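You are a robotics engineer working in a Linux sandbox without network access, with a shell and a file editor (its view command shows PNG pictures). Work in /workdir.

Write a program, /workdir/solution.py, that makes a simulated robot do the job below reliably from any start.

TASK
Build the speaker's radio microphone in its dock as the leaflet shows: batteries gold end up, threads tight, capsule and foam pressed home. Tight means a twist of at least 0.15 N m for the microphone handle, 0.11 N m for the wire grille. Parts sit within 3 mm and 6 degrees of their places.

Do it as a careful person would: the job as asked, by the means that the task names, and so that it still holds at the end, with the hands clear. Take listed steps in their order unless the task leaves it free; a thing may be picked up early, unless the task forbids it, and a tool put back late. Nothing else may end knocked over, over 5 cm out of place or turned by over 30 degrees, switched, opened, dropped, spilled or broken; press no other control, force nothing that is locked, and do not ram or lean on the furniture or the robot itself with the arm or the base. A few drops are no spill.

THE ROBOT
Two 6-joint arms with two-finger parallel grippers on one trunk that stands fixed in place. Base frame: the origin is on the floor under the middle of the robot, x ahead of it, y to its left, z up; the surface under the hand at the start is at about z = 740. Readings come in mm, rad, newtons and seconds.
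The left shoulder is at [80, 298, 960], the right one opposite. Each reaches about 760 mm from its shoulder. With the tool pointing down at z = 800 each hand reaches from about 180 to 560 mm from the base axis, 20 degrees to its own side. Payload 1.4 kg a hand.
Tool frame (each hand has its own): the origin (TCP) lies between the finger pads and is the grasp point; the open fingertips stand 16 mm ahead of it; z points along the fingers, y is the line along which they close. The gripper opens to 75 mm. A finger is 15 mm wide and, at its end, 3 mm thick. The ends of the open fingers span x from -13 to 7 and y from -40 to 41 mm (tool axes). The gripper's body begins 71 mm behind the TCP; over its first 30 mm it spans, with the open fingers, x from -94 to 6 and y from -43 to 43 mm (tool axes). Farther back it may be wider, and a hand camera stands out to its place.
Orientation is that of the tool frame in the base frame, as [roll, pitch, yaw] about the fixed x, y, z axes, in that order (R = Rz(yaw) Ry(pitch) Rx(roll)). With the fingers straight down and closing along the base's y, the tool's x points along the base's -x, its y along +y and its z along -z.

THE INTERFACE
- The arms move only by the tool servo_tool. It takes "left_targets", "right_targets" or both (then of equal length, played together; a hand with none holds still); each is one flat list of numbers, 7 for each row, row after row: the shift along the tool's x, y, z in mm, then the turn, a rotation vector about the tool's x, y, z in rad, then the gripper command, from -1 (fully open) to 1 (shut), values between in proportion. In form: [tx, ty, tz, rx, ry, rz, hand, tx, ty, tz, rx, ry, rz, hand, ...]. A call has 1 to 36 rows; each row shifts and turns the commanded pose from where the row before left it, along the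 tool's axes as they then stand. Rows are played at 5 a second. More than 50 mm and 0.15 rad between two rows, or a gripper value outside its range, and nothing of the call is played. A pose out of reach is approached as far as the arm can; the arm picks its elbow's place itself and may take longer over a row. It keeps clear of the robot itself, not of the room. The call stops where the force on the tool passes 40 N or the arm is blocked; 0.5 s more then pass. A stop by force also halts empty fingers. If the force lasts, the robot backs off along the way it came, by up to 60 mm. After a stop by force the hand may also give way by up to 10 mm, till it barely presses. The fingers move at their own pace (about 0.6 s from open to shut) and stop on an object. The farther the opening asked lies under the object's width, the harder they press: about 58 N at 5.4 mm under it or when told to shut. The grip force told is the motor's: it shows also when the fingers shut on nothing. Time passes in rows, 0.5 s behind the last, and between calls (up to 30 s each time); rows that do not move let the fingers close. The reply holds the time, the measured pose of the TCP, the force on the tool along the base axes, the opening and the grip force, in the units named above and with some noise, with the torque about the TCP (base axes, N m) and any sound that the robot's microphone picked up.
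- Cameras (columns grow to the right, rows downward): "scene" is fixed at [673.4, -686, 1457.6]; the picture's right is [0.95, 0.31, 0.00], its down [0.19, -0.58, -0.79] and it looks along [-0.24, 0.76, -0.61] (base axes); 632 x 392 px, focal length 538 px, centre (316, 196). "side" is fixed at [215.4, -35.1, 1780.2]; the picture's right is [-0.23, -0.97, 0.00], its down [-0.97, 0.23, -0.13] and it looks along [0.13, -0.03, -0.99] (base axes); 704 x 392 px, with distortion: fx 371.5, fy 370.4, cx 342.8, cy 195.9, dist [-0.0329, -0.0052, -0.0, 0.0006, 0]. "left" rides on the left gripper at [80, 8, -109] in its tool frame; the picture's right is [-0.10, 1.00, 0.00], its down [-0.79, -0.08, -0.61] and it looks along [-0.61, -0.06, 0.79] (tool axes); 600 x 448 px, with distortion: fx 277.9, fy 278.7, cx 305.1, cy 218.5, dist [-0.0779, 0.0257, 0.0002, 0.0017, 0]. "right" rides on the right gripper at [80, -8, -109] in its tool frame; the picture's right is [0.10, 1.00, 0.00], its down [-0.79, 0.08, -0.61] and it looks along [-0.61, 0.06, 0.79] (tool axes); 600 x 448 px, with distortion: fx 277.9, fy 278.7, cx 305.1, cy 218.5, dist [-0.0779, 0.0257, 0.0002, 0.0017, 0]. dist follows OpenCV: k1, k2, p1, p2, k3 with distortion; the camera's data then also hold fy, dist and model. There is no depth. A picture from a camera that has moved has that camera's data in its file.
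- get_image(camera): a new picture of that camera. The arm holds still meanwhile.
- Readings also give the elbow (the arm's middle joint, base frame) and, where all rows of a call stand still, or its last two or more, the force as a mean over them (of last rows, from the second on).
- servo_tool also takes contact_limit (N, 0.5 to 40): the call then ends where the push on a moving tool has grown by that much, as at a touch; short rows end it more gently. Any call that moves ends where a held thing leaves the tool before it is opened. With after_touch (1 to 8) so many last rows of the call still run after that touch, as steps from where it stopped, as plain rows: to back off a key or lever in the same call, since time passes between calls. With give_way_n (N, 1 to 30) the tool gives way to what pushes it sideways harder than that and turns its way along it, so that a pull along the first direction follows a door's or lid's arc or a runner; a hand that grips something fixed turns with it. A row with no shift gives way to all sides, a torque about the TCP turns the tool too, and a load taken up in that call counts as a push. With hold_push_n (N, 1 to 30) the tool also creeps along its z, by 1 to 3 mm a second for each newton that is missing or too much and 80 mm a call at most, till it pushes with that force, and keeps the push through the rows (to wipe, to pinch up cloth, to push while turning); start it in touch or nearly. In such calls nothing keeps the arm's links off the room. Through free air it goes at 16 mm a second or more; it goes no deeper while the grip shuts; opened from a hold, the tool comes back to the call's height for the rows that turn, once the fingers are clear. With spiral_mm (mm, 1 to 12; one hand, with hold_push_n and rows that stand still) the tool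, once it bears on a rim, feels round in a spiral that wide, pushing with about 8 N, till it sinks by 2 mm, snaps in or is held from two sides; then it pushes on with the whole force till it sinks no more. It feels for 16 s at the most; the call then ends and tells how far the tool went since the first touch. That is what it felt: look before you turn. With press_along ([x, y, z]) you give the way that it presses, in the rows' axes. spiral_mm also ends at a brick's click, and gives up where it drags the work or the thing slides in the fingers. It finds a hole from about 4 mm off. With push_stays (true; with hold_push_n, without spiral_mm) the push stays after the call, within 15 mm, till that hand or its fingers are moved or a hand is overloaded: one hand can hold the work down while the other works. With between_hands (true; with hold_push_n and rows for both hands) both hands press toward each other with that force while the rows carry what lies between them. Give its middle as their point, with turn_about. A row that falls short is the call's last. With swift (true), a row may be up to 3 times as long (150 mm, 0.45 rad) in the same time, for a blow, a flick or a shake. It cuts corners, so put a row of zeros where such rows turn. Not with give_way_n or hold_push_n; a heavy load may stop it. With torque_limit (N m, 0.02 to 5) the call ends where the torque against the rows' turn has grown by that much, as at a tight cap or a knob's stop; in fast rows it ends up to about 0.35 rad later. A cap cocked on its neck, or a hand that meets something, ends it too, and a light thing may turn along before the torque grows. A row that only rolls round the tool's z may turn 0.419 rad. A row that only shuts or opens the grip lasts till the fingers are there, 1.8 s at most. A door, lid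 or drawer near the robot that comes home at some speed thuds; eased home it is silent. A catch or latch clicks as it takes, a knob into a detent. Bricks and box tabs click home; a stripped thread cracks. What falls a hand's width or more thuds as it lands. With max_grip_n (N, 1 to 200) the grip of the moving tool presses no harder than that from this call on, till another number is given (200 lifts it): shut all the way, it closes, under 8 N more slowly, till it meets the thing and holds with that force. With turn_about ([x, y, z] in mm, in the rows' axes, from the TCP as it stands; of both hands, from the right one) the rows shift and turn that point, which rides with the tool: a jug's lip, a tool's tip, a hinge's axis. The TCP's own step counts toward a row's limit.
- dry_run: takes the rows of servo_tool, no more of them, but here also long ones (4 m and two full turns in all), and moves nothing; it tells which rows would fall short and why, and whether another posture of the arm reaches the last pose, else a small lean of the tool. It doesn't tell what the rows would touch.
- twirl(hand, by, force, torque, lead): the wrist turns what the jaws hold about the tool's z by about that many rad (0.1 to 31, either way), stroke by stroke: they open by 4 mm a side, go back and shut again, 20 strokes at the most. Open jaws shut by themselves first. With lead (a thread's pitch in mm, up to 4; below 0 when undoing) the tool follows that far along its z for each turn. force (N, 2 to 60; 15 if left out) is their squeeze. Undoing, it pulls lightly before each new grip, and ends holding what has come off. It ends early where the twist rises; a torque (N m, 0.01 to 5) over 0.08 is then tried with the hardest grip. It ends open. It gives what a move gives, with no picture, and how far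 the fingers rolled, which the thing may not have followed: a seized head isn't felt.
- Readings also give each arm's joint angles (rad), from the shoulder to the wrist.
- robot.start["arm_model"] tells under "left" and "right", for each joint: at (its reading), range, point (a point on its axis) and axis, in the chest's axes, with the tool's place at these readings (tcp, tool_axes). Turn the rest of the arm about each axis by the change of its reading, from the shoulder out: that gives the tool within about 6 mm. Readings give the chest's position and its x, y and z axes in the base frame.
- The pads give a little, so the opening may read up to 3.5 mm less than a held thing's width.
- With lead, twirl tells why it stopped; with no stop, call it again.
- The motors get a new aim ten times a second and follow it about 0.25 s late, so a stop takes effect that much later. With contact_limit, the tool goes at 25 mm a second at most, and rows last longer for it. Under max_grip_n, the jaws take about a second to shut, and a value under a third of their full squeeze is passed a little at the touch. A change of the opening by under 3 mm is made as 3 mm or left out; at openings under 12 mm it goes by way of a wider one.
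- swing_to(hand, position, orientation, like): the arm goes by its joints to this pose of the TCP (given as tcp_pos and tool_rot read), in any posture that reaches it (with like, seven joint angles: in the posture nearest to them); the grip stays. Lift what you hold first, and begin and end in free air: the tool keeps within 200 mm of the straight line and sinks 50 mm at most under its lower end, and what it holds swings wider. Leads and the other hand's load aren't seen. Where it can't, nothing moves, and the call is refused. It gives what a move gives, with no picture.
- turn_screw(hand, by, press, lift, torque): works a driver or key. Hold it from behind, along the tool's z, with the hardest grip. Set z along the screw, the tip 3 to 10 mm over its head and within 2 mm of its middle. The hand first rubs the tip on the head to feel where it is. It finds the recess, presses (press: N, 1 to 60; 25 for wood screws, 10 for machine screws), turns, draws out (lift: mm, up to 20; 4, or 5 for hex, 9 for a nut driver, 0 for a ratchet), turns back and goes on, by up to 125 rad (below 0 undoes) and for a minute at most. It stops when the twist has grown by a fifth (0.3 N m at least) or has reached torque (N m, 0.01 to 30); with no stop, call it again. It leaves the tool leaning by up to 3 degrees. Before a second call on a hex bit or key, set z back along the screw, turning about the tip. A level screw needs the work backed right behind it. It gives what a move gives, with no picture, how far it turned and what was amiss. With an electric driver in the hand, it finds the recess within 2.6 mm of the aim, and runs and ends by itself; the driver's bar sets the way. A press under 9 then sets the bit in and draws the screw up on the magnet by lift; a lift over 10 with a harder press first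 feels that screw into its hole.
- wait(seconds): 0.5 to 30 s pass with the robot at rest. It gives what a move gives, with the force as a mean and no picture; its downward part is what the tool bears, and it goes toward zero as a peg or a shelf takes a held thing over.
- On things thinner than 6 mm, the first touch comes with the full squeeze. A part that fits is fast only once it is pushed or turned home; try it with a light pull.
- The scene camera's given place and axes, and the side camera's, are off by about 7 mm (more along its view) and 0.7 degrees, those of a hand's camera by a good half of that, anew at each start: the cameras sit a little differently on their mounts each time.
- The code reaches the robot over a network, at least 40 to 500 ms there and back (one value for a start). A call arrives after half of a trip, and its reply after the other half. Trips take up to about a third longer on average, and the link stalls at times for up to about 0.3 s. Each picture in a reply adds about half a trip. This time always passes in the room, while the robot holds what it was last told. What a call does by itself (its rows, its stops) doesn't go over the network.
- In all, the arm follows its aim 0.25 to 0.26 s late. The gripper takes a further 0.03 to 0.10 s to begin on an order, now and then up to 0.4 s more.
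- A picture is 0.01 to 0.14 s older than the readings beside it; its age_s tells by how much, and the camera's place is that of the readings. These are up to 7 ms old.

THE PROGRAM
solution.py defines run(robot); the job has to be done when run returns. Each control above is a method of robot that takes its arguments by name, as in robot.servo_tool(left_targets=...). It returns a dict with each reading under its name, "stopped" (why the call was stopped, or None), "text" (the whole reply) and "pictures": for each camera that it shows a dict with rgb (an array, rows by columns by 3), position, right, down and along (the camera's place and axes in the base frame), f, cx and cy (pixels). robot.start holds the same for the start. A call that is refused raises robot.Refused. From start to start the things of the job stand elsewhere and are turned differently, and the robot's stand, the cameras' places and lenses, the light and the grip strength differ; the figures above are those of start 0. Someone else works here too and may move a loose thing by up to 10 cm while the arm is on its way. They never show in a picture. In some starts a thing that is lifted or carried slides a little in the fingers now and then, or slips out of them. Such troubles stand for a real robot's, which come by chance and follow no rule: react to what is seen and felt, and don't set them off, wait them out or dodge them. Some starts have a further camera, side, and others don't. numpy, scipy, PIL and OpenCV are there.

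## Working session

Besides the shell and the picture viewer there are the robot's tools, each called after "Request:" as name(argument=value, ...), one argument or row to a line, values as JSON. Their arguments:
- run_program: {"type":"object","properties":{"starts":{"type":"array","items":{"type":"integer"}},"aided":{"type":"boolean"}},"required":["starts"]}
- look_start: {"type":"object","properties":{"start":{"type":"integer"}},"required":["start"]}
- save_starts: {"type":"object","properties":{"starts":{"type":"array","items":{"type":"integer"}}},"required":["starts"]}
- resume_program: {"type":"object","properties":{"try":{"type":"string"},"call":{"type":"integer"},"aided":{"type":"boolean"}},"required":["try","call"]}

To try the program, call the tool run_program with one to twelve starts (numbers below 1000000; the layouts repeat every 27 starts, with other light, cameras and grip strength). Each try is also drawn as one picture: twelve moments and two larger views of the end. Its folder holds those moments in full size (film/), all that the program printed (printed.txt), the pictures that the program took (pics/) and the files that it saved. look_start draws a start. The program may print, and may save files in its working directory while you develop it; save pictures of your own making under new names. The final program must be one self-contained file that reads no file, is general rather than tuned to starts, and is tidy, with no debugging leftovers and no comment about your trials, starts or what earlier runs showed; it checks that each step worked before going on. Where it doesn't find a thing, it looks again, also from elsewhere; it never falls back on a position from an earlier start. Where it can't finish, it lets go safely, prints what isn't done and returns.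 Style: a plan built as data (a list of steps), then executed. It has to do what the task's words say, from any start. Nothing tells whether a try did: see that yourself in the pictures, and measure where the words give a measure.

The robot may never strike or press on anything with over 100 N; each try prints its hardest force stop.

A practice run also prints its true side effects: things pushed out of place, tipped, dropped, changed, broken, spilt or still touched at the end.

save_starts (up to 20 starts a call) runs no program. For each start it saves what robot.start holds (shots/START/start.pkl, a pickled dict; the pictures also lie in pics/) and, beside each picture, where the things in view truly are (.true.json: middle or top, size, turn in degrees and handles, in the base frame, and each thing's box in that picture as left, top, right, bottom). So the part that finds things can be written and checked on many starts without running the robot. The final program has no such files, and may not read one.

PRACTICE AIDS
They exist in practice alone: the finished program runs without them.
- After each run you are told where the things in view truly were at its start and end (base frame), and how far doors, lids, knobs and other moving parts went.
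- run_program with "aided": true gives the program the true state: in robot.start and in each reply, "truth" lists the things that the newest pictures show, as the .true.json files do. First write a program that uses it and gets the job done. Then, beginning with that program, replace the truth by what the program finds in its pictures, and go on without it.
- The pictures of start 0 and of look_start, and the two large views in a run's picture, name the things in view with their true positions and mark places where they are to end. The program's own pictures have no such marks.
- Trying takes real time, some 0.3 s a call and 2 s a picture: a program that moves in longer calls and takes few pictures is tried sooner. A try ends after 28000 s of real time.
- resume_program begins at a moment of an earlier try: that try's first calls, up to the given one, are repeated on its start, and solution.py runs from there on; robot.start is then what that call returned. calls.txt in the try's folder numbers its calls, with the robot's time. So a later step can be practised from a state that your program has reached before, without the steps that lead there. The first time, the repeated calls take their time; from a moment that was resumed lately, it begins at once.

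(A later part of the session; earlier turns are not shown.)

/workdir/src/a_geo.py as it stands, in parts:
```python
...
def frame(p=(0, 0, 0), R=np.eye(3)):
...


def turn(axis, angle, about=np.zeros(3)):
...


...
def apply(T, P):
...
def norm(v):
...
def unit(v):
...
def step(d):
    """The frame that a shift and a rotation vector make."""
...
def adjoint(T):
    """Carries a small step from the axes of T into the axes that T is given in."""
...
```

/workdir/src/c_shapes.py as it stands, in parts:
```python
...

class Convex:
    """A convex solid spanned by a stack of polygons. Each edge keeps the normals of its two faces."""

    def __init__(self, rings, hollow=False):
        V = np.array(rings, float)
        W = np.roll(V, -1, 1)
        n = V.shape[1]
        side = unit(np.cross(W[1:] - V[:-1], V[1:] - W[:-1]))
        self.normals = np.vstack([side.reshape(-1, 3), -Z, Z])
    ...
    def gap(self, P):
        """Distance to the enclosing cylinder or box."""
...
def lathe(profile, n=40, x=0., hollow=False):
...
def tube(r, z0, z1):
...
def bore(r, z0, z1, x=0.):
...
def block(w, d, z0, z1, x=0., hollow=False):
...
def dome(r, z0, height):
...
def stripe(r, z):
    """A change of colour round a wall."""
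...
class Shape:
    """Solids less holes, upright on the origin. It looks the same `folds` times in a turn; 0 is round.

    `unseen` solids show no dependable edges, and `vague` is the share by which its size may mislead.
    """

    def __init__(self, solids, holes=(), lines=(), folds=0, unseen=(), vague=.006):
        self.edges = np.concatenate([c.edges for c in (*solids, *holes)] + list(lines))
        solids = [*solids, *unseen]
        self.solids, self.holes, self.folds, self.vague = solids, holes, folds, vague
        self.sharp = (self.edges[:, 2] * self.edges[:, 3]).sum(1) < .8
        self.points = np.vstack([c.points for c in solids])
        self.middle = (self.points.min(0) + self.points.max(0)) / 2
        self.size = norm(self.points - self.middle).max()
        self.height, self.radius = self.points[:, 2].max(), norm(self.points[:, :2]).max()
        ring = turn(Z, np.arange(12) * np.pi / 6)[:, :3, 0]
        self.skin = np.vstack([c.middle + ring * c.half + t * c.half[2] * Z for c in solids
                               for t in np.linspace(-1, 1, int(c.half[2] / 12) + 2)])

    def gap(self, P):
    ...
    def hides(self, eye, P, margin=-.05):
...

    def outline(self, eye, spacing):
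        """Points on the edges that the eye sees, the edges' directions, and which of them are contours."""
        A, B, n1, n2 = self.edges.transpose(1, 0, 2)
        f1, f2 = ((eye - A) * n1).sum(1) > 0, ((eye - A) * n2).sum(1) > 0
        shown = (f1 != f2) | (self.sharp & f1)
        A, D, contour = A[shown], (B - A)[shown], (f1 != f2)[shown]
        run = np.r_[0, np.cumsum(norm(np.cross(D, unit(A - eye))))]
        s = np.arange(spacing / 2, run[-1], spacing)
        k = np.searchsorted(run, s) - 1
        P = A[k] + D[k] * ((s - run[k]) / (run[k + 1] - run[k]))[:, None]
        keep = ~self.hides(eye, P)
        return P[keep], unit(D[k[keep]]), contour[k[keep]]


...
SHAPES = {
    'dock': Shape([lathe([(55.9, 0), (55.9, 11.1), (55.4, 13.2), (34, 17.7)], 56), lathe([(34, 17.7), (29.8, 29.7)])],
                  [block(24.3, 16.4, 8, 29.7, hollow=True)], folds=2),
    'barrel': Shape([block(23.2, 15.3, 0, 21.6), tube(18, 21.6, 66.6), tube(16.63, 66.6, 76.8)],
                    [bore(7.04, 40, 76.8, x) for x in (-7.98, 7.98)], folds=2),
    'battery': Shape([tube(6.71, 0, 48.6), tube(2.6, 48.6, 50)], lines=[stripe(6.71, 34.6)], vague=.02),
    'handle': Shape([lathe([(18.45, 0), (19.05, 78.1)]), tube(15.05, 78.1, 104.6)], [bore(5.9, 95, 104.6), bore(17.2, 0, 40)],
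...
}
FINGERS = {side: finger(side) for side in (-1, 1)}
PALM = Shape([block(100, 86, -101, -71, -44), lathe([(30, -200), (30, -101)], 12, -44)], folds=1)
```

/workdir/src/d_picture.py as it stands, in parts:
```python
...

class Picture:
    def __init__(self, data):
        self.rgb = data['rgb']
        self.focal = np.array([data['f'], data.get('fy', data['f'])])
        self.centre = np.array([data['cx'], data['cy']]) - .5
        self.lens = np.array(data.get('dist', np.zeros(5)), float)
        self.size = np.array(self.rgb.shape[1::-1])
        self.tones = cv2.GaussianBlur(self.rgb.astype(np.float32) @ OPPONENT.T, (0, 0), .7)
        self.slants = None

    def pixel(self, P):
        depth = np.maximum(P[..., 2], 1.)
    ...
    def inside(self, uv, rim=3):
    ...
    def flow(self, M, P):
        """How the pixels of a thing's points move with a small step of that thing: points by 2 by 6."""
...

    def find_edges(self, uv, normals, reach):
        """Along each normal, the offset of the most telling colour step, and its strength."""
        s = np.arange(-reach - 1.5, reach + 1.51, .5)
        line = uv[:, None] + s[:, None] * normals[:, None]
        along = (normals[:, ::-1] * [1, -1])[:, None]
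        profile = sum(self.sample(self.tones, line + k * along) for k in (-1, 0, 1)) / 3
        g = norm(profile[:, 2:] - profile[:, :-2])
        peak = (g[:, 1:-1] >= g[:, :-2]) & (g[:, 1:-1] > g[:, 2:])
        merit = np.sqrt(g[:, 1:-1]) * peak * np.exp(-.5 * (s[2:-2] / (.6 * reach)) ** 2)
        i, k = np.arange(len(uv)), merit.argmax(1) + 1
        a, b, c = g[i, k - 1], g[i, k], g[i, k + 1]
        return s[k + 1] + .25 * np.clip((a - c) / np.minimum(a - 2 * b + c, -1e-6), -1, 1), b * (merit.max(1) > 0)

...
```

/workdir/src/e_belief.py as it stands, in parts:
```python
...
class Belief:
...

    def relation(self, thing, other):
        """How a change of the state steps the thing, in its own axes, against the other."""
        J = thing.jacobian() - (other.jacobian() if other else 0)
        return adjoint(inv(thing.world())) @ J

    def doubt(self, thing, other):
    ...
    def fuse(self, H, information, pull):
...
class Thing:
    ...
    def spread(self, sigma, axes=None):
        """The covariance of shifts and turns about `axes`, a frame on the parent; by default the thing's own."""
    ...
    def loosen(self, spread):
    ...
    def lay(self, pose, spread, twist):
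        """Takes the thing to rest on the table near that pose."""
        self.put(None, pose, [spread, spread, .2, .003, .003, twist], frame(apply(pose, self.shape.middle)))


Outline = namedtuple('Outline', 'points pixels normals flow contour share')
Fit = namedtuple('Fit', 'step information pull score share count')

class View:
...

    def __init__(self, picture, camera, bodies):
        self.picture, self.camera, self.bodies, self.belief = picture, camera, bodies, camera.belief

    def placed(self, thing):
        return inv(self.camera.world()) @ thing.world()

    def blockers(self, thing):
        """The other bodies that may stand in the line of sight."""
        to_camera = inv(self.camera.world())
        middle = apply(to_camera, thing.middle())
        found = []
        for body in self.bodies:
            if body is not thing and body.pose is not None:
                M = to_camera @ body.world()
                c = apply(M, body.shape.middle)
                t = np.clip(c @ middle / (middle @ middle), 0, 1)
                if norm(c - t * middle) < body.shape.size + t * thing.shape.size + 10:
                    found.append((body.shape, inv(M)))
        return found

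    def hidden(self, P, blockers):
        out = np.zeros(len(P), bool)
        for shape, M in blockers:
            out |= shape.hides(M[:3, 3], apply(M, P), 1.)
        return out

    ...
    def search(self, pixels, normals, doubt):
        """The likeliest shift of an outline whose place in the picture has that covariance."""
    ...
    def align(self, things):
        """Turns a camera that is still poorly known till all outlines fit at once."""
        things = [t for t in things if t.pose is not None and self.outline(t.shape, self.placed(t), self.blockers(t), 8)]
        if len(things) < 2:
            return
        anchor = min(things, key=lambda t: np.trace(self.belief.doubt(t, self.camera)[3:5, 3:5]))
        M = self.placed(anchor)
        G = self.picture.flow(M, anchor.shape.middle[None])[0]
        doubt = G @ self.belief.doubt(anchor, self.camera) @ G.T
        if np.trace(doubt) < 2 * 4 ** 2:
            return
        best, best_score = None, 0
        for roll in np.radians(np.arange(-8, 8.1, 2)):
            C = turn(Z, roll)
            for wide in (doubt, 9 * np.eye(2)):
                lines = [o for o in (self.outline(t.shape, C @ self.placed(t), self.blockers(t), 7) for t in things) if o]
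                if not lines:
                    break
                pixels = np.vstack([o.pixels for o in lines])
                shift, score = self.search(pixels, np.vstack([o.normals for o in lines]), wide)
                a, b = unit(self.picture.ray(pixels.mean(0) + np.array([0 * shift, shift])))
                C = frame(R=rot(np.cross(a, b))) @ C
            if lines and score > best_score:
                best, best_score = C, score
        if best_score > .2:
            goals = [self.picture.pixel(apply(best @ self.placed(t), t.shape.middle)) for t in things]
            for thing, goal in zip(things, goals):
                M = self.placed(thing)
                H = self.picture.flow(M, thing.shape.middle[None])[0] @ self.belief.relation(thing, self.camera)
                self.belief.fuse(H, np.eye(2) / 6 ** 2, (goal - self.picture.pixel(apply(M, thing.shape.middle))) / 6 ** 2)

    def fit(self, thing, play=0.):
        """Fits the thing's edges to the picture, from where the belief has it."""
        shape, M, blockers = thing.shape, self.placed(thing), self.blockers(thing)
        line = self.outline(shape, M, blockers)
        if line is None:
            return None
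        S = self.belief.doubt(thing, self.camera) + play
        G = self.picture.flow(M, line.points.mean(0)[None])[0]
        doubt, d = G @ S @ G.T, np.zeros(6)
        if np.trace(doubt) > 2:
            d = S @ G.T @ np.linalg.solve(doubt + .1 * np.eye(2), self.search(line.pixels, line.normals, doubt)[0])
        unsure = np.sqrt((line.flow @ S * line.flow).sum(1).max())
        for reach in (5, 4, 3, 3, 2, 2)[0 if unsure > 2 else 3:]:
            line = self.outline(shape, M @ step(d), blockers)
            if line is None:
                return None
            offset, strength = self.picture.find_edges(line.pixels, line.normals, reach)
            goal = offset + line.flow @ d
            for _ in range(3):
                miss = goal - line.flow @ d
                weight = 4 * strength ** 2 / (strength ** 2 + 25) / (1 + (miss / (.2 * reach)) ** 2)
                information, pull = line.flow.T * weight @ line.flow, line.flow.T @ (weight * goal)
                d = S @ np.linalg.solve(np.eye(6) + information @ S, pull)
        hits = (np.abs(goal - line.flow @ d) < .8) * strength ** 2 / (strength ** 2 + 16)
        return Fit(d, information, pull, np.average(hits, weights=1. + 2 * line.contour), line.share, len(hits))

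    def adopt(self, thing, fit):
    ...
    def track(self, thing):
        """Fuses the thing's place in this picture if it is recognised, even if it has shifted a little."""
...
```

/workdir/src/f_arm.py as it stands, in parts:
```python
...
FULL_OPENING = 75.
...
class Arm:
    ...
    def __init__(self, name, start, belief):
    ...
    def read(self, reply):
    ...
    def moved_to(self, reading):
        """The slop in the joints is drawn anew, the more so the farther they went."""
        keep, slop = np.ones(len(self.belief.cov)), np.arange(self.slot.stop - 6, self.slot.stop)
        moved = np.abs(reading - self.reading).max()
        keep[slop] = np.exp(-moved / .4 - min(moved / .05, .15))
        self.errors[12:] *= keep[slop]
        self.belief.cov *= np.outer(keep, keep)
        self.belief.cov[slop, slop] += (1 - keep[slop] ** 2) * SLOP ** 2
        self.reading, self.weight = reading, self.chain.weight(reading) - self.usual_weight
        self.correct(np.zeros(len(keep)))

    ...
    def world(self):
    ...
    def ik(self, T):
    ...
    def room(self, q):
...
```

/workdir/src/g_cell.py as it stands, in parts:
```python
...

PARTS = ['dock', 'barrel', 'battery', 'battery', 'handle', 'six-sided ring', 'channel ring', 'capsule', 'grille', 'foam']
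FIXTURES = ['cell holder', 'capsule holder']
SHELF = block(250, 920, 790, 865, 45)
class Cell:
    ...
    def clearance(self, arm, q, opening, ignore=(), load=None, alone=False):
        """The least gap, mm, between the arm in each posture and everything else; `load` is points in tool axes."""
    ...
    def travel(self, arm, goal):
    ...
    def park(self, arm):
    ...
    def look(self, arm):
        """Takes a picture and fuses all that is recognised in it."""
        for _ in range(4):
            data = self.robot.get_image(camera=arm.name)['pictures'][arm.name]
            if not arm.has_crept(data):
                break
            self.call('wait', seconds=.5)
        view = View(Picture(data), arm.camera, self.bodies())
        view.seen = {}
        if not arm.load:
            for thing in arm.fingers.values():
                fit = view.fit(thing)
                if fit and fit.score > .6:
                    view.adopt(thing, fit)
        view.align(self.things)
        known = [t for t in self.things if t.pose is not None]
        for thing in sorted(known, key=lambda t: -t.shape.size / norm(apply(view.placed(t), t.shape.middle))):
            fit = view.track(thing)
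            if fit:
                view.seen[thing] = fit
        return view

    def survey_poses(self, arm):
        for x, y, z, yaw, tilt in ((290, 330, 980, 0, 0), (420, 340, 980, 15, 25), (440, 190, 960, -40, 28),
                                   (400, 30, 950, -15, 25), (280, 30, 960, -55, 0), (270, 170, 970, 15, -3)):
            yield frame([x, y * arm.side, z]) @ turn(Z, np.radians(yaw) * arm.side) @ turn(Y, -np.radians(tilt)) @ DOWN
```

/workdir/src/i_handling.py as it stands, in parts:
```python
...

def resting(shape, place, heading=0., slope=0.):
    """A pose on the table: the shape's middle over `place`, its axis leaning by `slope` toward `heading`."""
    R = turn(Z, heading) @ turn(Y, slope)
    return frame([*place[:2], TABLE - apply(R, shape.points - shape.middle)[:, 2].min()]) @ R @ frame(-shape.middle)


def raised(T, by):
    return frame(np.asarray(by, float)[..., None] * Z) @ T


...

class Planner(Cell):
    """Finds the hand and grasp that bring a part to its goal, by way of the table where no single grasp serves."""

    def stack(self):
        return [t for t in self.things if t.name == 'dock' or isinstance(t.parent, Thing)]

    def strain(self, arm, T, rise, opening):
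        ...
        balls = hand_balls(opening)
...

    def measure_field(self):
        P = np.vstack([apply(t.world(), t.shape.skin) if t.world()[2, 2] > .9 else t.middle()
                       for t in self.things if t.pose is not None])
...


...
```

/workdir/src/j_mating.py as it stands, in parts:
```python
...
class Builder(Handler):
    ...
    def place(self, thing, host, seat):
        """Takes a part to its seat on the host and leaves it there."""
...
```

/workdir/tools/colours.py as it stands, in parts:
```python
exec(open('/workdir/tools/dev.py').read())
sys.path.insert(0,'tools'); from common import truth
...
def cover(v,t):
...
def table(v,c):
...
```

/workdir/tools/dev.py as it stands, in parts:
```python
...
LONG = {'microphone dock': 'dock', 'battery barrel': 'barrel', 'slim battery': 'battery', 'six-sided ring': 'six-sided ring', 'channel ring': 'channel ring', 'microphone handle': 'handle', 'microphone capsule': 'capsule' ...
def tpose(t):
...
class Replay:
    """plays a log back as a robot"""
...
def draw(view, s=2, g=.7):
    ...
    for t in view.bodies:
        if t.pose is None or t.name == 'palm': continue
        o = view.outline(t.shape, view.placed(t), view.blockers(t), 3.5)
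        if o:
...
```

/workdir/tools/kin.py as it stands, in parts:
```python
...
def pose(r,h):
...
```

View /workdir/view/a.png

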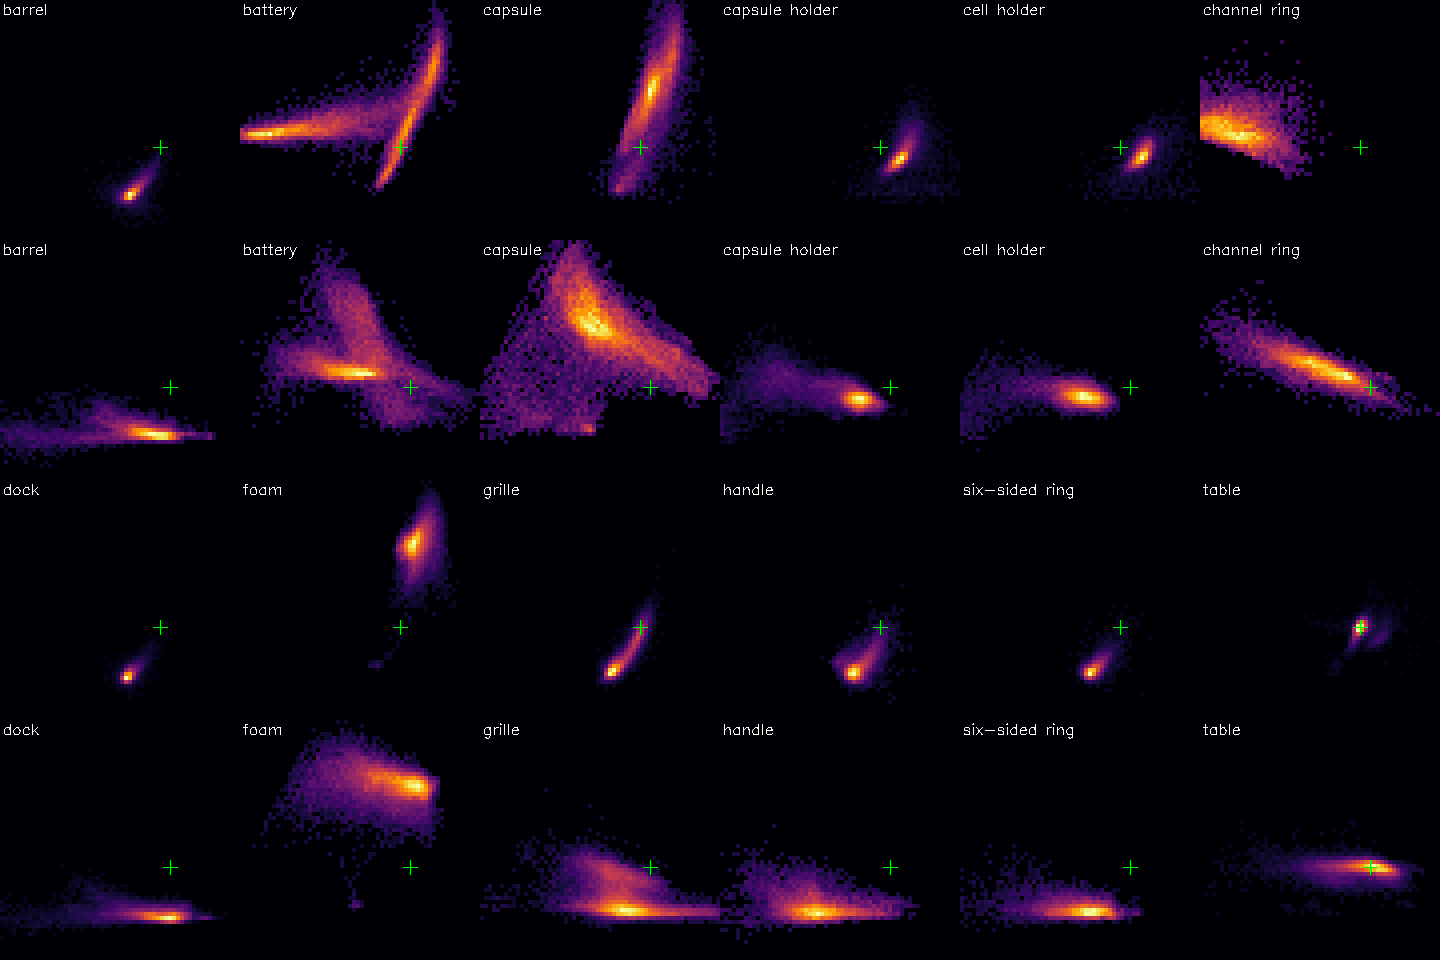

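```bash
cd /workdir && cat > tools/ed.py <<'E'
def sub(f,a,b):
    f='/workdir/'+f; s=open(f).read(); assert s.count(a)==1,(f,s.count(a),a); open(f,'w').write(s.replace(a,b))
def between(f,a,z,b):
    """replaces from a up to (not including) z"""
    f='/workdir/'+f; s=open(f).read(); assert s.count(a)==1,(f,s.count(a),a); i=s.index(a); j=s.index(z,i+1) if z else len(s); open(f,'w').write(s[:i]+b+s[j:])
E
python3 - <<'E'
exec(open('tools/ed.py').read())
sub('src/c_shapes.py','''class Convex:''','''OTHER, WOOD, GREY, YELLOW, GREEN, BROWN = range(6)


class Convex:''')
sub('src/c_shapes.py','''    `unseen` solids show no dependable edges, and `vague` is the share by which its size may mislead.
''','''    `unseen` solids show no dependable edges, and `vague` is the share by which its size may mislead.
    `paint` lists its colours from the foot up, each with the height at which it begins.
''')
sub('src/c_shapes.py','''folds=0, unseen=(), vague=.006):''','''folds=0, unseen=(), vague=.006, paint=((0, GREY),)):''')
sub('src/c_shapes.py','''self.vague = solids, holes, folds, vague
''','''self.vague = solids, holes, folds, vague
        self.levels, self.colours = np.transpose(paint)
''')
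sub('src/c_shapes.py','''    def outline(self, eye, spacing):''','''    def colour(self, eye, P):
        """The colour that the eye meets on its way to each point."""
        spans = [solid.span(eye, P - eye, 0) for solid in self.solids]
        t = np.min([np.where(a < b, a, 1) for a, b in spans], 0)
        return self.colours[np.searchsorted(self.levels[1:], eye[2] + t * (P - eye)[:, 2])]

    def outline(self, eye, spacing):''')
between('src/c_shapes.py',"    'battery': Shape(","FINGERS =","""    'battery': Shape([tube(6.71, 0, 48.6), tube(2.6, 48.6, 50)], lines=[stripe(6.71, 34.6)], vague=.02,
                     paint=[(0, OTHER), (.1, GREEN), (34.6, YELLOW), (48.4, OTHER)]),
    'handle': Shape([lathe([(18.45, 0), (19.05, 78.1)]), tube(15.05, 78.1, 104.6)],
                    [bore(5.9, 95, 104.6), bore(17.2, 0, 40)], vague=.01),
    'six-sided ring': Shape([lathe([(25.43, 0), (25.43, 8.1)], 6)], [bore(15.87, 0, 8.1)], folds=6, vague=.03),
    'channel ring': Shape([tube(19.87, 0, 7.7)], [bore(16.02, 0, 7.7)], vague=.01, paint=[(0, GREEN)]),
    'capsule': Shape([tube(5.83, 0, 8.2), lathe([(11.24, 8.2), (11.24, 28.6), (10.1, 30.5)])], vague=.02,
                     paint=[(0, YELLOW), (29, OTHER)]),
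    'grille': Shape([lathe(dome(23.7, 28.6, 23.3), 32)], lines=[stripe(23.4, 24.6)], vague=.04,
                    unseen=[tube(18.8, 0, 12.6), lathe([(18, 12.6), (21.7, 18.7), (23.2, 24.6), (23.6, 28.6)], 32)],
                    paint=[(0, OTHER), (33, GREY)]),
    'foam': Shape([lathe([(29, 0), *dome(29.47, 22.9, 25)], 32)], vague=.03, paint=[(0, YELLOW)]),
    'cell holder': Shape([block(150, 59.9, 0, 25.4)], folds=2, paint=[(0, BROWN)]),
    'capsule holder': Shape([block(43.7, 43.7, 0, 15.5)], [bore(6.6, 5, 15.5)], folds=4, paint=[(0, BROWN)]),
}
""")
sub('src/d_picture.py','''

class Picture:''','''WOOD_HUE = np.array([.22, .46])


def classify(rgb):
    """Each pixel's colour class, judged by log(red / green) and log(green / blue) against those of the table."""
    light = np.log(cv2.GaussianBlur(rgb.astype(np.float32), (0, 0), .8) + 8)
    hue, wood = light[..., :2] - light[..., 1:], WOOD_HUE
    for radius in (.25, .15, .1):
        near = hue[norm((hue - wood) * [1.5, 1]) < radius]
        wood = np.median(near, 0) if len(near) > 12000 else wood
    a, b = np.moveaxis(hue - wood, -1, 0)
    return np.select([(a < -.42) & (b > -.1), (b > .3) & (a > -.3), (b < -.27) & (b > -.8) & (np.abs(a + .2) < .17),
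                      (a - .3 * b > .11) & (b > -.35), (a - .3 * b > -.1) & (b > -.22)],
                     [GREEN, YELLOW, GREY, BROWN, WOOD], OTHER).astype(np.uint8)


class Picture:''')
sub('src/d_picture.py',"        self.slants = None\n\n","        self.classes, self.slants = classify(self.rgb), None\n\n")
sub('src/d_picture.py','''    def find_edges(''','''    def class_at(self, uv):
        u, v = np.moveaxis(np.clip(np.round(uv), 0, self.size - 1).astype(int), -1, 0)
        return self.classes[v, u]

    def find_edges(''')

# belief
sub('src/e_belief.py','''    def relation(self, thing, other):''','''    def snapshot(self):
        return self.cov.copy(), [dict(vars(member)) for member in self.members]

    def restore(self, snapshot):
        self.cov = snapshot[0].copy()
        for member, fields in zip(self.members, snapshot[1]):
            vars(member).update(fields)

    def relation(self, thing, other):''')
sub('src/f_arm.py',"        self.errors[12:] *= keep[slop]\n","        self.errors = self.errors * keep[self.slot]\n")
sub('src/e_belief.py',"""[spread, spread, .2, .003, .003, twist], frame(apply(pose, self.shape.middle)))
""","""[spread, spread, .2, .003, .003, twist], frame(apply(pose, self.shape.middle)))
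        self.loosen(self.spread([0, 0, 0, 0, 0, .3 * (abs(pose[2, 2]) < .5)]))
""")
sub('src/e_belief.py',"'step information pull score share count'","'step information pull score share count'")
between('src/e_belief.py','''    def __init__(self, picture, camera, bodies):''','''    def hidden(''','''    def __init__(self, picture, camera, bodies):
        self.picture, self.camera, self.bodies, self.belief = picture, camera, bodies, camera.belief
        self.reading, self.seen = camera.parent.reading, {}

    def placed(self, thing):
        return inv(self.camera.world()) @ thing.world()

    def blockers(self, shape, M, own=None):
        """The other bodies that may stand in the line of sight to a shape."""
        to_camera, middle, found = inv(self.camera.world()), apply(M, shape.middle), []
        for body in self.bodies:
            if body is not own and body.pose is not None:
                B = to_camera @ body.world()
                c = apply(B, body.shape.middle)
                t = np.clip(c @ middle / (middle @ middle), 0, 1)
                if norm(c - t * middle) < body.shape.size + t * shape.size + 10:
                    found.append((body.shape, inv(B)))
        return found

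    def setting(self, thing):
        M = self.placed(thing)
        return thing.shape, M, self.blockers(thing.shape, M, thing)

''')
sub('src/e_belief.py',"self.outline(t.shape, self.placed(t), self.blockers(t), 8)]","self.outline(*self.setting(t), 8)]")
sub('src/e_belief.py',"""        best, best_score = None, 0
""","""        best, best_score, settings = None, 0, [self.setting(t) for t in things]
""")
sub('src/e_belief.py',"(self.outline(t.shape, C @ self.placed(t), self.blockers(t), 7) for t in things)","(self.outline(shape, C @ M, blockers, 7) for shape, M, blockers in settings)")
between('src/e_belief.py','''            for thing, goal in zip(things, goals):''','''        line = self.outline(shape, M, blockers)
        if line is None:
            return None
        S =''','''            for thing, goal in zip(things, goals):
                self.pin(thing, goal, 6)

    def pin(self, thing, pixel, sigma):
        """Fuses where in the picture the middle of a thing is."""
        M, middle = self.placed(thing), thing.shape.middle
        H = self.picture.flow(M, middle[None])[0] @ self.belief.relation(thing, self.camera)
        self.belief.fuse(H, np.eye(2) / sigma ** 2, (pixel - self.picture.pixel(apply(M, middle))) / sigma ** 2)

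    def colouring(self, shape, M, blockers, pixels):
        """The share of a shape's picture, within those outline pixels, that has the right colour."""
        uv = np.stack(np.meshgrid(*np.linspace(pixels.min(0), pixels.max(0), 18).T), -1).reshape(-1, 2)
        rays, depth, eye = self.picture.ray(uv), apply(M, shape.middle)[2], inv(M)[:3, 3]
        P = apply(inv(M), rays * (depth + 3 * shape.size))
        wanted = shape.colour(eye, P)
        shown = shape.hides(eye, P, -.8) & ~self.hidden(rays * (depth - shape.size / 2), blockers) & (wanted != OTHER)
        return ((self.picture.class_at(uv) == wanted)[shown].sum() + 1) / (shown.sum() + 2)

    def fit(self, thing, play=0.):
        """Fits the thing's edges to the picture, from where the belief has it."""
        return self.fit_shape(*self.setting(thing), self.belief.doubt(thing, self.camera) + play)

    def fit_shape(self, shape, M, blockers, S):
        """Fits a shape that stands at M before the camera, give or take the covariance S."""
''')
sub('src/e_belief.py',"        S = self.belief.doubt(thing, self.camera) + play\n","")
sub('src/e_belief.py',"""        return Fit(d, information, pull, np.average(hits, weights=1. + 2 * line.contour), line.share, len(hits))
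""","""        colour = 1 if shape in FINGERS.values() else self.colouring(shape, M @ step(d), blockers, line.pixels)
        score = np.average(hits, weights=1. + 2 * line.contour) * min(colour / .65, 1)
        return Fit(d, information, pull, score, line.share, len(hits))
""")
sub('src/g_cell.py',"        view.seen = {}\n","")
between('src/g_cell.py','''
    def survey_poses(''',None,'')
sub('tools/dev.py',"view.outline(t.shape, view.placed(t), view.blockers(t), 3.5)","view.outline(*view.setting(t), 3.5)")
sub('src/i_handling.py','class Planner(Cell):','class Planner(Finder):')
between('src/i_handling.py','def resting(','def raised(','')
between('src/i_handling.py','''
    def measure_field(''','''

# ----''','')
E
cat > src/h_finding.py <<'E'
# ---------------------------------------------------------------- finding things

SURVEY = [(290, 330, 980, 0, 0), (420, 340, 980, 15, 25), (440, 190, 960, -40, 28),
          (400, 30, 950, -15, 25), (280, 30, 960, -55, 0), (270, 170, 970, 15, -3)]
SLOPES = {'dock': [0], 'barrel': [0, 90, 180], 'battery': [0, 90], 'handle': [90, 0, 180], 'six-sided ring': [0],
          'channel ring': [0], 'capsule': [90, 180, 0], 'grille': [0], 'foam': [0], 'cell holder': [0], 'capsule holder': [0]}
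DEPTH = 220
Sighting = namedtuple('Sighting', 'score name view pixel attitude')


def resting(shape, place, attitude=np.eye(4)):
    """The pose on the table with that attitude and the shape's middle over `place`."""
    lowest = apply(attitude, shape.points - shape.middle)[:, 2].min()
    return frame([*place[:2], TABLE - lowest]) @ attitude @ frame(-shape.middle)


def attitudes(name):
    """The ways in which a thing may rest on the table, each as a list of its turns."""
    folds = SHAPES[name].folds
    for slope in np.radians(SLOPES[name]):
        if np.sin(slope) < .01:
            yield turn(Z, np.radians(np.arange(0, 360 / folds, 12) if folds else [0])) @ turn(Y, slope)
        else:
            rolls = turn(Z, np.radians([0, 45, 90, 135] if folds else [0]))
            yield (turn(Z, np.radians(np.arange(0, 360, 15)))[:, None] @ turn(Y, slope) @ rolls).reshape(-1, 4, 4)


class Finder(Cell):
    """Finds things as patches of their colour that nothing known explains, and vets each find in other pictures."""

    def missing(self):
        return [t for t in self.things if t.pose is None]

    def recall(self, view):
        view.camera.parent.moved_to(view.reading)

    def under(self, view, pixel, shape, attitude):
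        """The resting pose whose middle shows at that pixel."""
        C = view.camera.world()
        ray = C[:3, :3] @ view.picture.ray(pixel)
        drop = apply(resting(shape, (0, 0), attitude), shape.middle)[2] - C[2, 3]
        return resting(shape, C[:3, 3] + ray * drop / min(ray[2], -.05), attitude)

    def explained(self, view):
        """The pixels that known things and the hands cover."""
        mask = np.zeros(view.picture.classes.shape, np.uint8)
        for body in view.bodies:
            for solid in body.shape.solids if body.pose is not None else ():
                P = apply(view.placed(body), solid.points)
                P = P[P[:, 2] > .5 * norm(P[:, :2])]
                if len(P) > 2:
                    cv2.fillConvexPoly(mask, cv2.convexHull(np.round(view.picture.pixel(P)).astype(np.int32)), 1)
        return cv2.dilate(mask, np.ones((5, 5), np.uint8)) > 0

    def patches(self, view, name, free):
        """The middles of the patches that have about the colour and size of that thing."""
        shape, pic, C = SHAPES[name], view.picture, view.camera.world()
        mask = (np.isin(pic.classes, shape.colours[shape.colours != OTHER]) & free).astype(np.uint8)
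        mask = cv2.morphologyEx(mask, cv2.MORPH_CLOSE, np.ones((3, 3), np.uint8))
        if shape.radius > 20:
            mask = cv2.morphologyEx(mask, cv2.MORPH_OPEN, np.ones((3, 3), np.uint8))
        for u, v, w, h, area in cv2.connectedComponentsWithStats(mask)[2][1:]:
            if area >= 20:
                pixel = np.array([u + (w - 1) / 2, v + (h - 1) / 2])
                middle = apply(self.under(view, pixel, shape, frame()), shape.middle)
                corners = unit(pic.ray(pixel + np.array([[-w, 0], [w, 0], [0, -h], [0, h]]) / 2))
                span = norm(corners[::2] - corners[1::2]).max() * norm(middle - C[:3, 3])
                if 120 < middle[0] < 820 and abs(middle[1]) < 620 and .7 < span / shape.size < 2.6:
                    yield pixel

    def sight(self, view, name, pixel):
        """The resting pose of that thing which fits best round a pixel."""
        shape, to_camera, found = SHAPES[name], inv(view.camera.world()), []
        for rank, turns in enumerate(attitudes(name)):
            W = self.under(view, pixel, shape, turns[0])
            blockers, middle, tries = view.blockers(shape, to_camera @ W), apply(W, shape.middle), []
            reach = int(min(3 + .35 * shape.size * view.picture.focal[0] / apply(to_camera, middle)[2], 25))
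            for attitude in turns:
                line = view.outline(shape, to_camera @ frame(middle) @ attitude @ frame(-shape.middle), blockers, 4)
                if line and line.share > .5:
                    tries.append((*view.search(line.pixels, line.normals, (reach / 3.5) ** 2 * np.eye(2)), attitude))
            for shift, _, attitude in sorted(tries, key=lambda t: -t[1])[:3]:
                W = self.under(view, pixel + shift, shape, attitude)
                A = adjoint(inv(W) @ frame(apply(W, shape.middle)))
                fit = view.fit_shape(shape, to_camera @ W, blockers, A * np.square([3, 3, 5, .05, .05, .15]) @ A.T)
                if fit and fit.count > 20:
                    found.append(Sighting(fit.score * fit.share ** .5 * .93 ** rank, name, view,
                                          view.picture.pixel(apply(to_camera @ W @ step(fit.step), shape.middle)), attitude))
        return max(found, key=lambda s: s.score, default=None)

    def vet(self, thing, sighting, views):
        """Takes a sighting into the belief if most other pictures that should show the thing bear it out."""
        before, view = self.belief.snapshot(), sighting.view
        thing.lay(self.under(view, sighting.pixel, thing.shape, sighting.attitude), 60, .2)
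        view.pin(thing, sighting.pixel, 2)
        scores = []
        for other in sorted(views, key=lambda v: (v.camera is not view.camera, norm(v.reading - view.reading))):
            self.recall(other)
            fit = other.track(thing)
            if fit and fit.count > 20 and fit.share > .5:
                scores.append(fit.score)
        good = np.array(scores) > .5
        if good.sum() < max(2, .55 * len(good)):
            self.belief.restore(before)

    def hunt(self, views):
        """Looks for all missing things in those pictures."""
        sightings = []
        for view in views:
            self.recall(view)
            free = ~self.explained(view)
            for name in dict.fromkeys(t.name for t in self.missing()):
                sightings += [self.sight(view, name, pixel) for pixel in self.patches(view, name, free)]
        vetted = []
        for s in sorted((s for s in sightings if s and s.score > .4), key=lambda s: -s.score):
            thing = next((t for t in self.missing() if t.name == s.name), None)
            if thing and vetted.count(thing) < 6:
                self.recall(s.view)
                middles = [apply(s.view.placed(t), t.shape.middle) for t in self.things if t.pose is not None]
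                if all(norm(np.cross(m, unit(s.view.picture.ray(s.pixel)))) > 12 for m in middles):
                    vetted.append(thing)
                    self.vet(thing, s, views)
        for arm in self.arms:
            arm.read(self.reply)

    def sweep(self, shift=(0, 0, 0), yaw=0):
        """Pictures of the whole table from both hands."""
        views = []
        for arm in self.arms:
            self.park(self.other(arm))
            arm.opening = FULL_OPENING
            for x, y, z, heading, tilt in SURVEY:
                q = arm.ik(frame(np.add([x, y * arm.side, z], shift)) @ turn(Z, np.radians(heading + yaw) * arm.side)
                           @ turn(Y, -np.radians(tilt)) @ DOWN)
                if arm.room(q) > .02 and self.clearance(arm, q[None], FULL_OPENING)[0] > 20:
                    self.travel(arm, q)
                    views.append(self.look(arm))
        return views

    def measure_field(self, views):
        """The field is where the things stand, widened to both sides as far as the table shows bare wood."""
        known = [t for t in self.things if t.pose is not None]
        middles = np.array([t.middle()[:2] for t in known])
        self.low, self.high = middles.min(0), middles.max(0)
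        self.high[0] = max(t.middle()[0] + t.shape.radius * (t.pose[2, 2] > .9) for t in known)
        xs, ys = np.arange(self.low[0], self.low[0] + DEPTH, 6), np.arange(-480, 480, 6)
        P = np.stack(np.meshgrid(xs, ys, [TABLE]), -1).reshape(-1, 3)
        bare = np.min([t.shape.gap(apply(inv(t.world()), P)) for t in known], 0) < 12
        for view in views:
            self.recall(view)
            Q = apply(inv(view.camera.world()), P)
            uv = view.picture.pixel(Q)
            bare |= (Q[:, 2] > .7 * norm(Q[:, :2])) & view.picture.inside(uv) & (view.picture.class_at(uv) == WOOD)
        ends = np.r_[-480, ys[bare.reshape(len(ys), -1).mean(1) < .9], 480]
        self.low[1] = min(self.low[1], ends[ends < self.low[1]].max(initial=-480) + 12)
        self.high[1] = max(self.high[1], ends[ends > self.high[1]].min(initial=480) - 12)
        for arm in self.arms:
            arm.read(self.reply)

    def survey(self):
        views = []
        for shift, yaw in (((0, 0, 0), 0), ((25, 40, -15), 30), ((25, -40, -15), -25)):
            views += self.sweep(shift, yaw)
            for _ in range(2):
                self.hunt(views)
            if not any(t.name in PARTS for t in self.missing()):
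                break
        if len(self.missing()) < len(self.things):
            self.measure_field(views)
E
cat > tools/det.py <<'E'
# offline detection on the survey part of logs
exec(open('/workdir/tools/dev.py').read())
def survey_views(path):
    R=Replay(path+'/log.pkl'); c=Finder(R); views=[]; truth=[]
    for i,(n,k,r) in enumerate(R.log[1:],1):
        truth+=r.get('truth') or []
        if n=='get_image':
            R.i=i-1; a=c.arms[k['camera']=='right']
            if i+1<len(R.log) and R.log[i+1][0]=='wait': continue
            a.has_crept=lambda d:False; views.append(c.look(a))
            if len(views)==12: break
        else:
            c.reply=r
            for a in c.arms: a.read(r)
    return c,views,truth
if __name__=='__main__':
  for path in sys.argv[1:]:
    c,views,truth=survey_views(path); t0=time.process_time(); log=[]
    vet=c.vet
    def spy(thing,s,views):
        vet(thing,s,views); log.append('%s%.2f%s'%(thing.name[:3] if 'hold' not in thing.name else 'H'+thing.name[:2],s.score,'' if thing.pose is not None else '!'))
    c.vet=spy
    c.hunt(views); log.append('|'); c.hunt(views); c.measure_field(views); bad=[]; errs=[]
    for t in c.things:
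        if t.pose is None: bad.append(t.name+' missing'); continue
        T=min((tpose(x) for x in truth if LONG.get(x['name'])==t.name),key=lambda T:norm(apply(T,t.shape.middle)-t.middle()))
        e=t.middle()-apply(T,t.shape.middle); errs.append(e); D=inv(T)@t.world(); tilt=np.degrees(np.arccos(min(D[2,2],1))); f=t.shape.folds
        yaw=f and (np.degrees(np.arctan2(D[1,0],D[0,0]))+180/f)%(360/f)-180/f
        if norm(e-np.median(errs,0))>4 or tilt>4 or abs(yaw)>4: bad.append('%s %s t%.0f y%.0f'%(t.name,e,tilt,yaw))
    h=c.things[-2].pose[:2,3] if c.things[-2].pose is not None else 0
    print(path[5:],'%.0fs'%(time.process_time()-t0),' '.join(log),'off',np.median(errs,0)[:2],'field',(c.low-h).round(),(c.high-h).round(),bad or '',flush=True)
E
python3 tools/det.py runs/025_start{0,1,3,4}
```

```text
025_start0 35s cha0.95 foa0.95 six0.91 bat0.90 cap0.90 bat0.88 Hca0.88 gri0.84 bar0.80 doc0.79 han0.56! han0.55 Hce0.53 | off [-12.   -7.1] field [ -94. -452.] [197. 220.] 
025_start1 32s cha0.95 bat0.92 six0.91 bat0.91 han0.89 Hca0.87 foa0.87 gri0.83 cap0.81! bar0.80 doc0.78 cap0.77! Hce0.74 cap0.74 | off [-0.8  2.5] field [-101. -448.] [226. 224.] 
025_start3 28s foa0.91 bat0.87 six0.86 cap0.83 bat0.82 doc0.81 Hca0.81 cha0.79 Hce0.78 bar0.71 han0.71 gri0.58! gri0.51! gri0.47! gri0.42! | off [-20.2  -2.3] field [ -90. -450.] [235. 222.] ['grille missing']
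025_start4 27s gri0.95 cap0.93 cha0.92 foa0.92 bat0.90! six0.90 bat0.90 Hca0.88 han0.83 bar0.81 doc0.80 Hce0.59 | bat0.89! bat0.46! off [-3.4 -0.1] field [ -83. -453.] [277. 219.] ['battery missing']
```

```bash
cd /workdir; wc -l src/*.py tools/*.py
```

```text
    68 src/a_geo.py
    77 src/b_chain.py
   157 src/c_shapes.py
    89 src/d_picture.py
   249 src/e_belief.py
   148 src/f_arm.py
   153 src/g_cell.py
   169 src/h_finding.py
   275 src/i_handling.py
   168 src/j_mating.py
    33 src/k_job.py
    18 tools/aided.py
    65 tools/ba0.py
    63 tools/bafing.py
    26 tools/cal1.py
    31 tools/cal2.py
    14 tools/cal3.py
    35 tools/cal4.py
    21 tools/collect.py
    31 tools/colours.py
    18 tools/colplot.py
    20 tools/common.py
    22 tools/crops.py
    31 tools/det.py
    97 tools/dev.py
    73 tools/dims.py
     5 tools/ed.py
    42 tools/exp.py
    20 tools/exparm.py
    81 tools/fit0.py
    24 tools/fric.py
   181 tools/geo.py
    41 tools/ideal.py
    43 tools/kin.py
    16 tools/mounts.py
    27 tools/reach.py
    30 tools/resid.py
  2661 total
```

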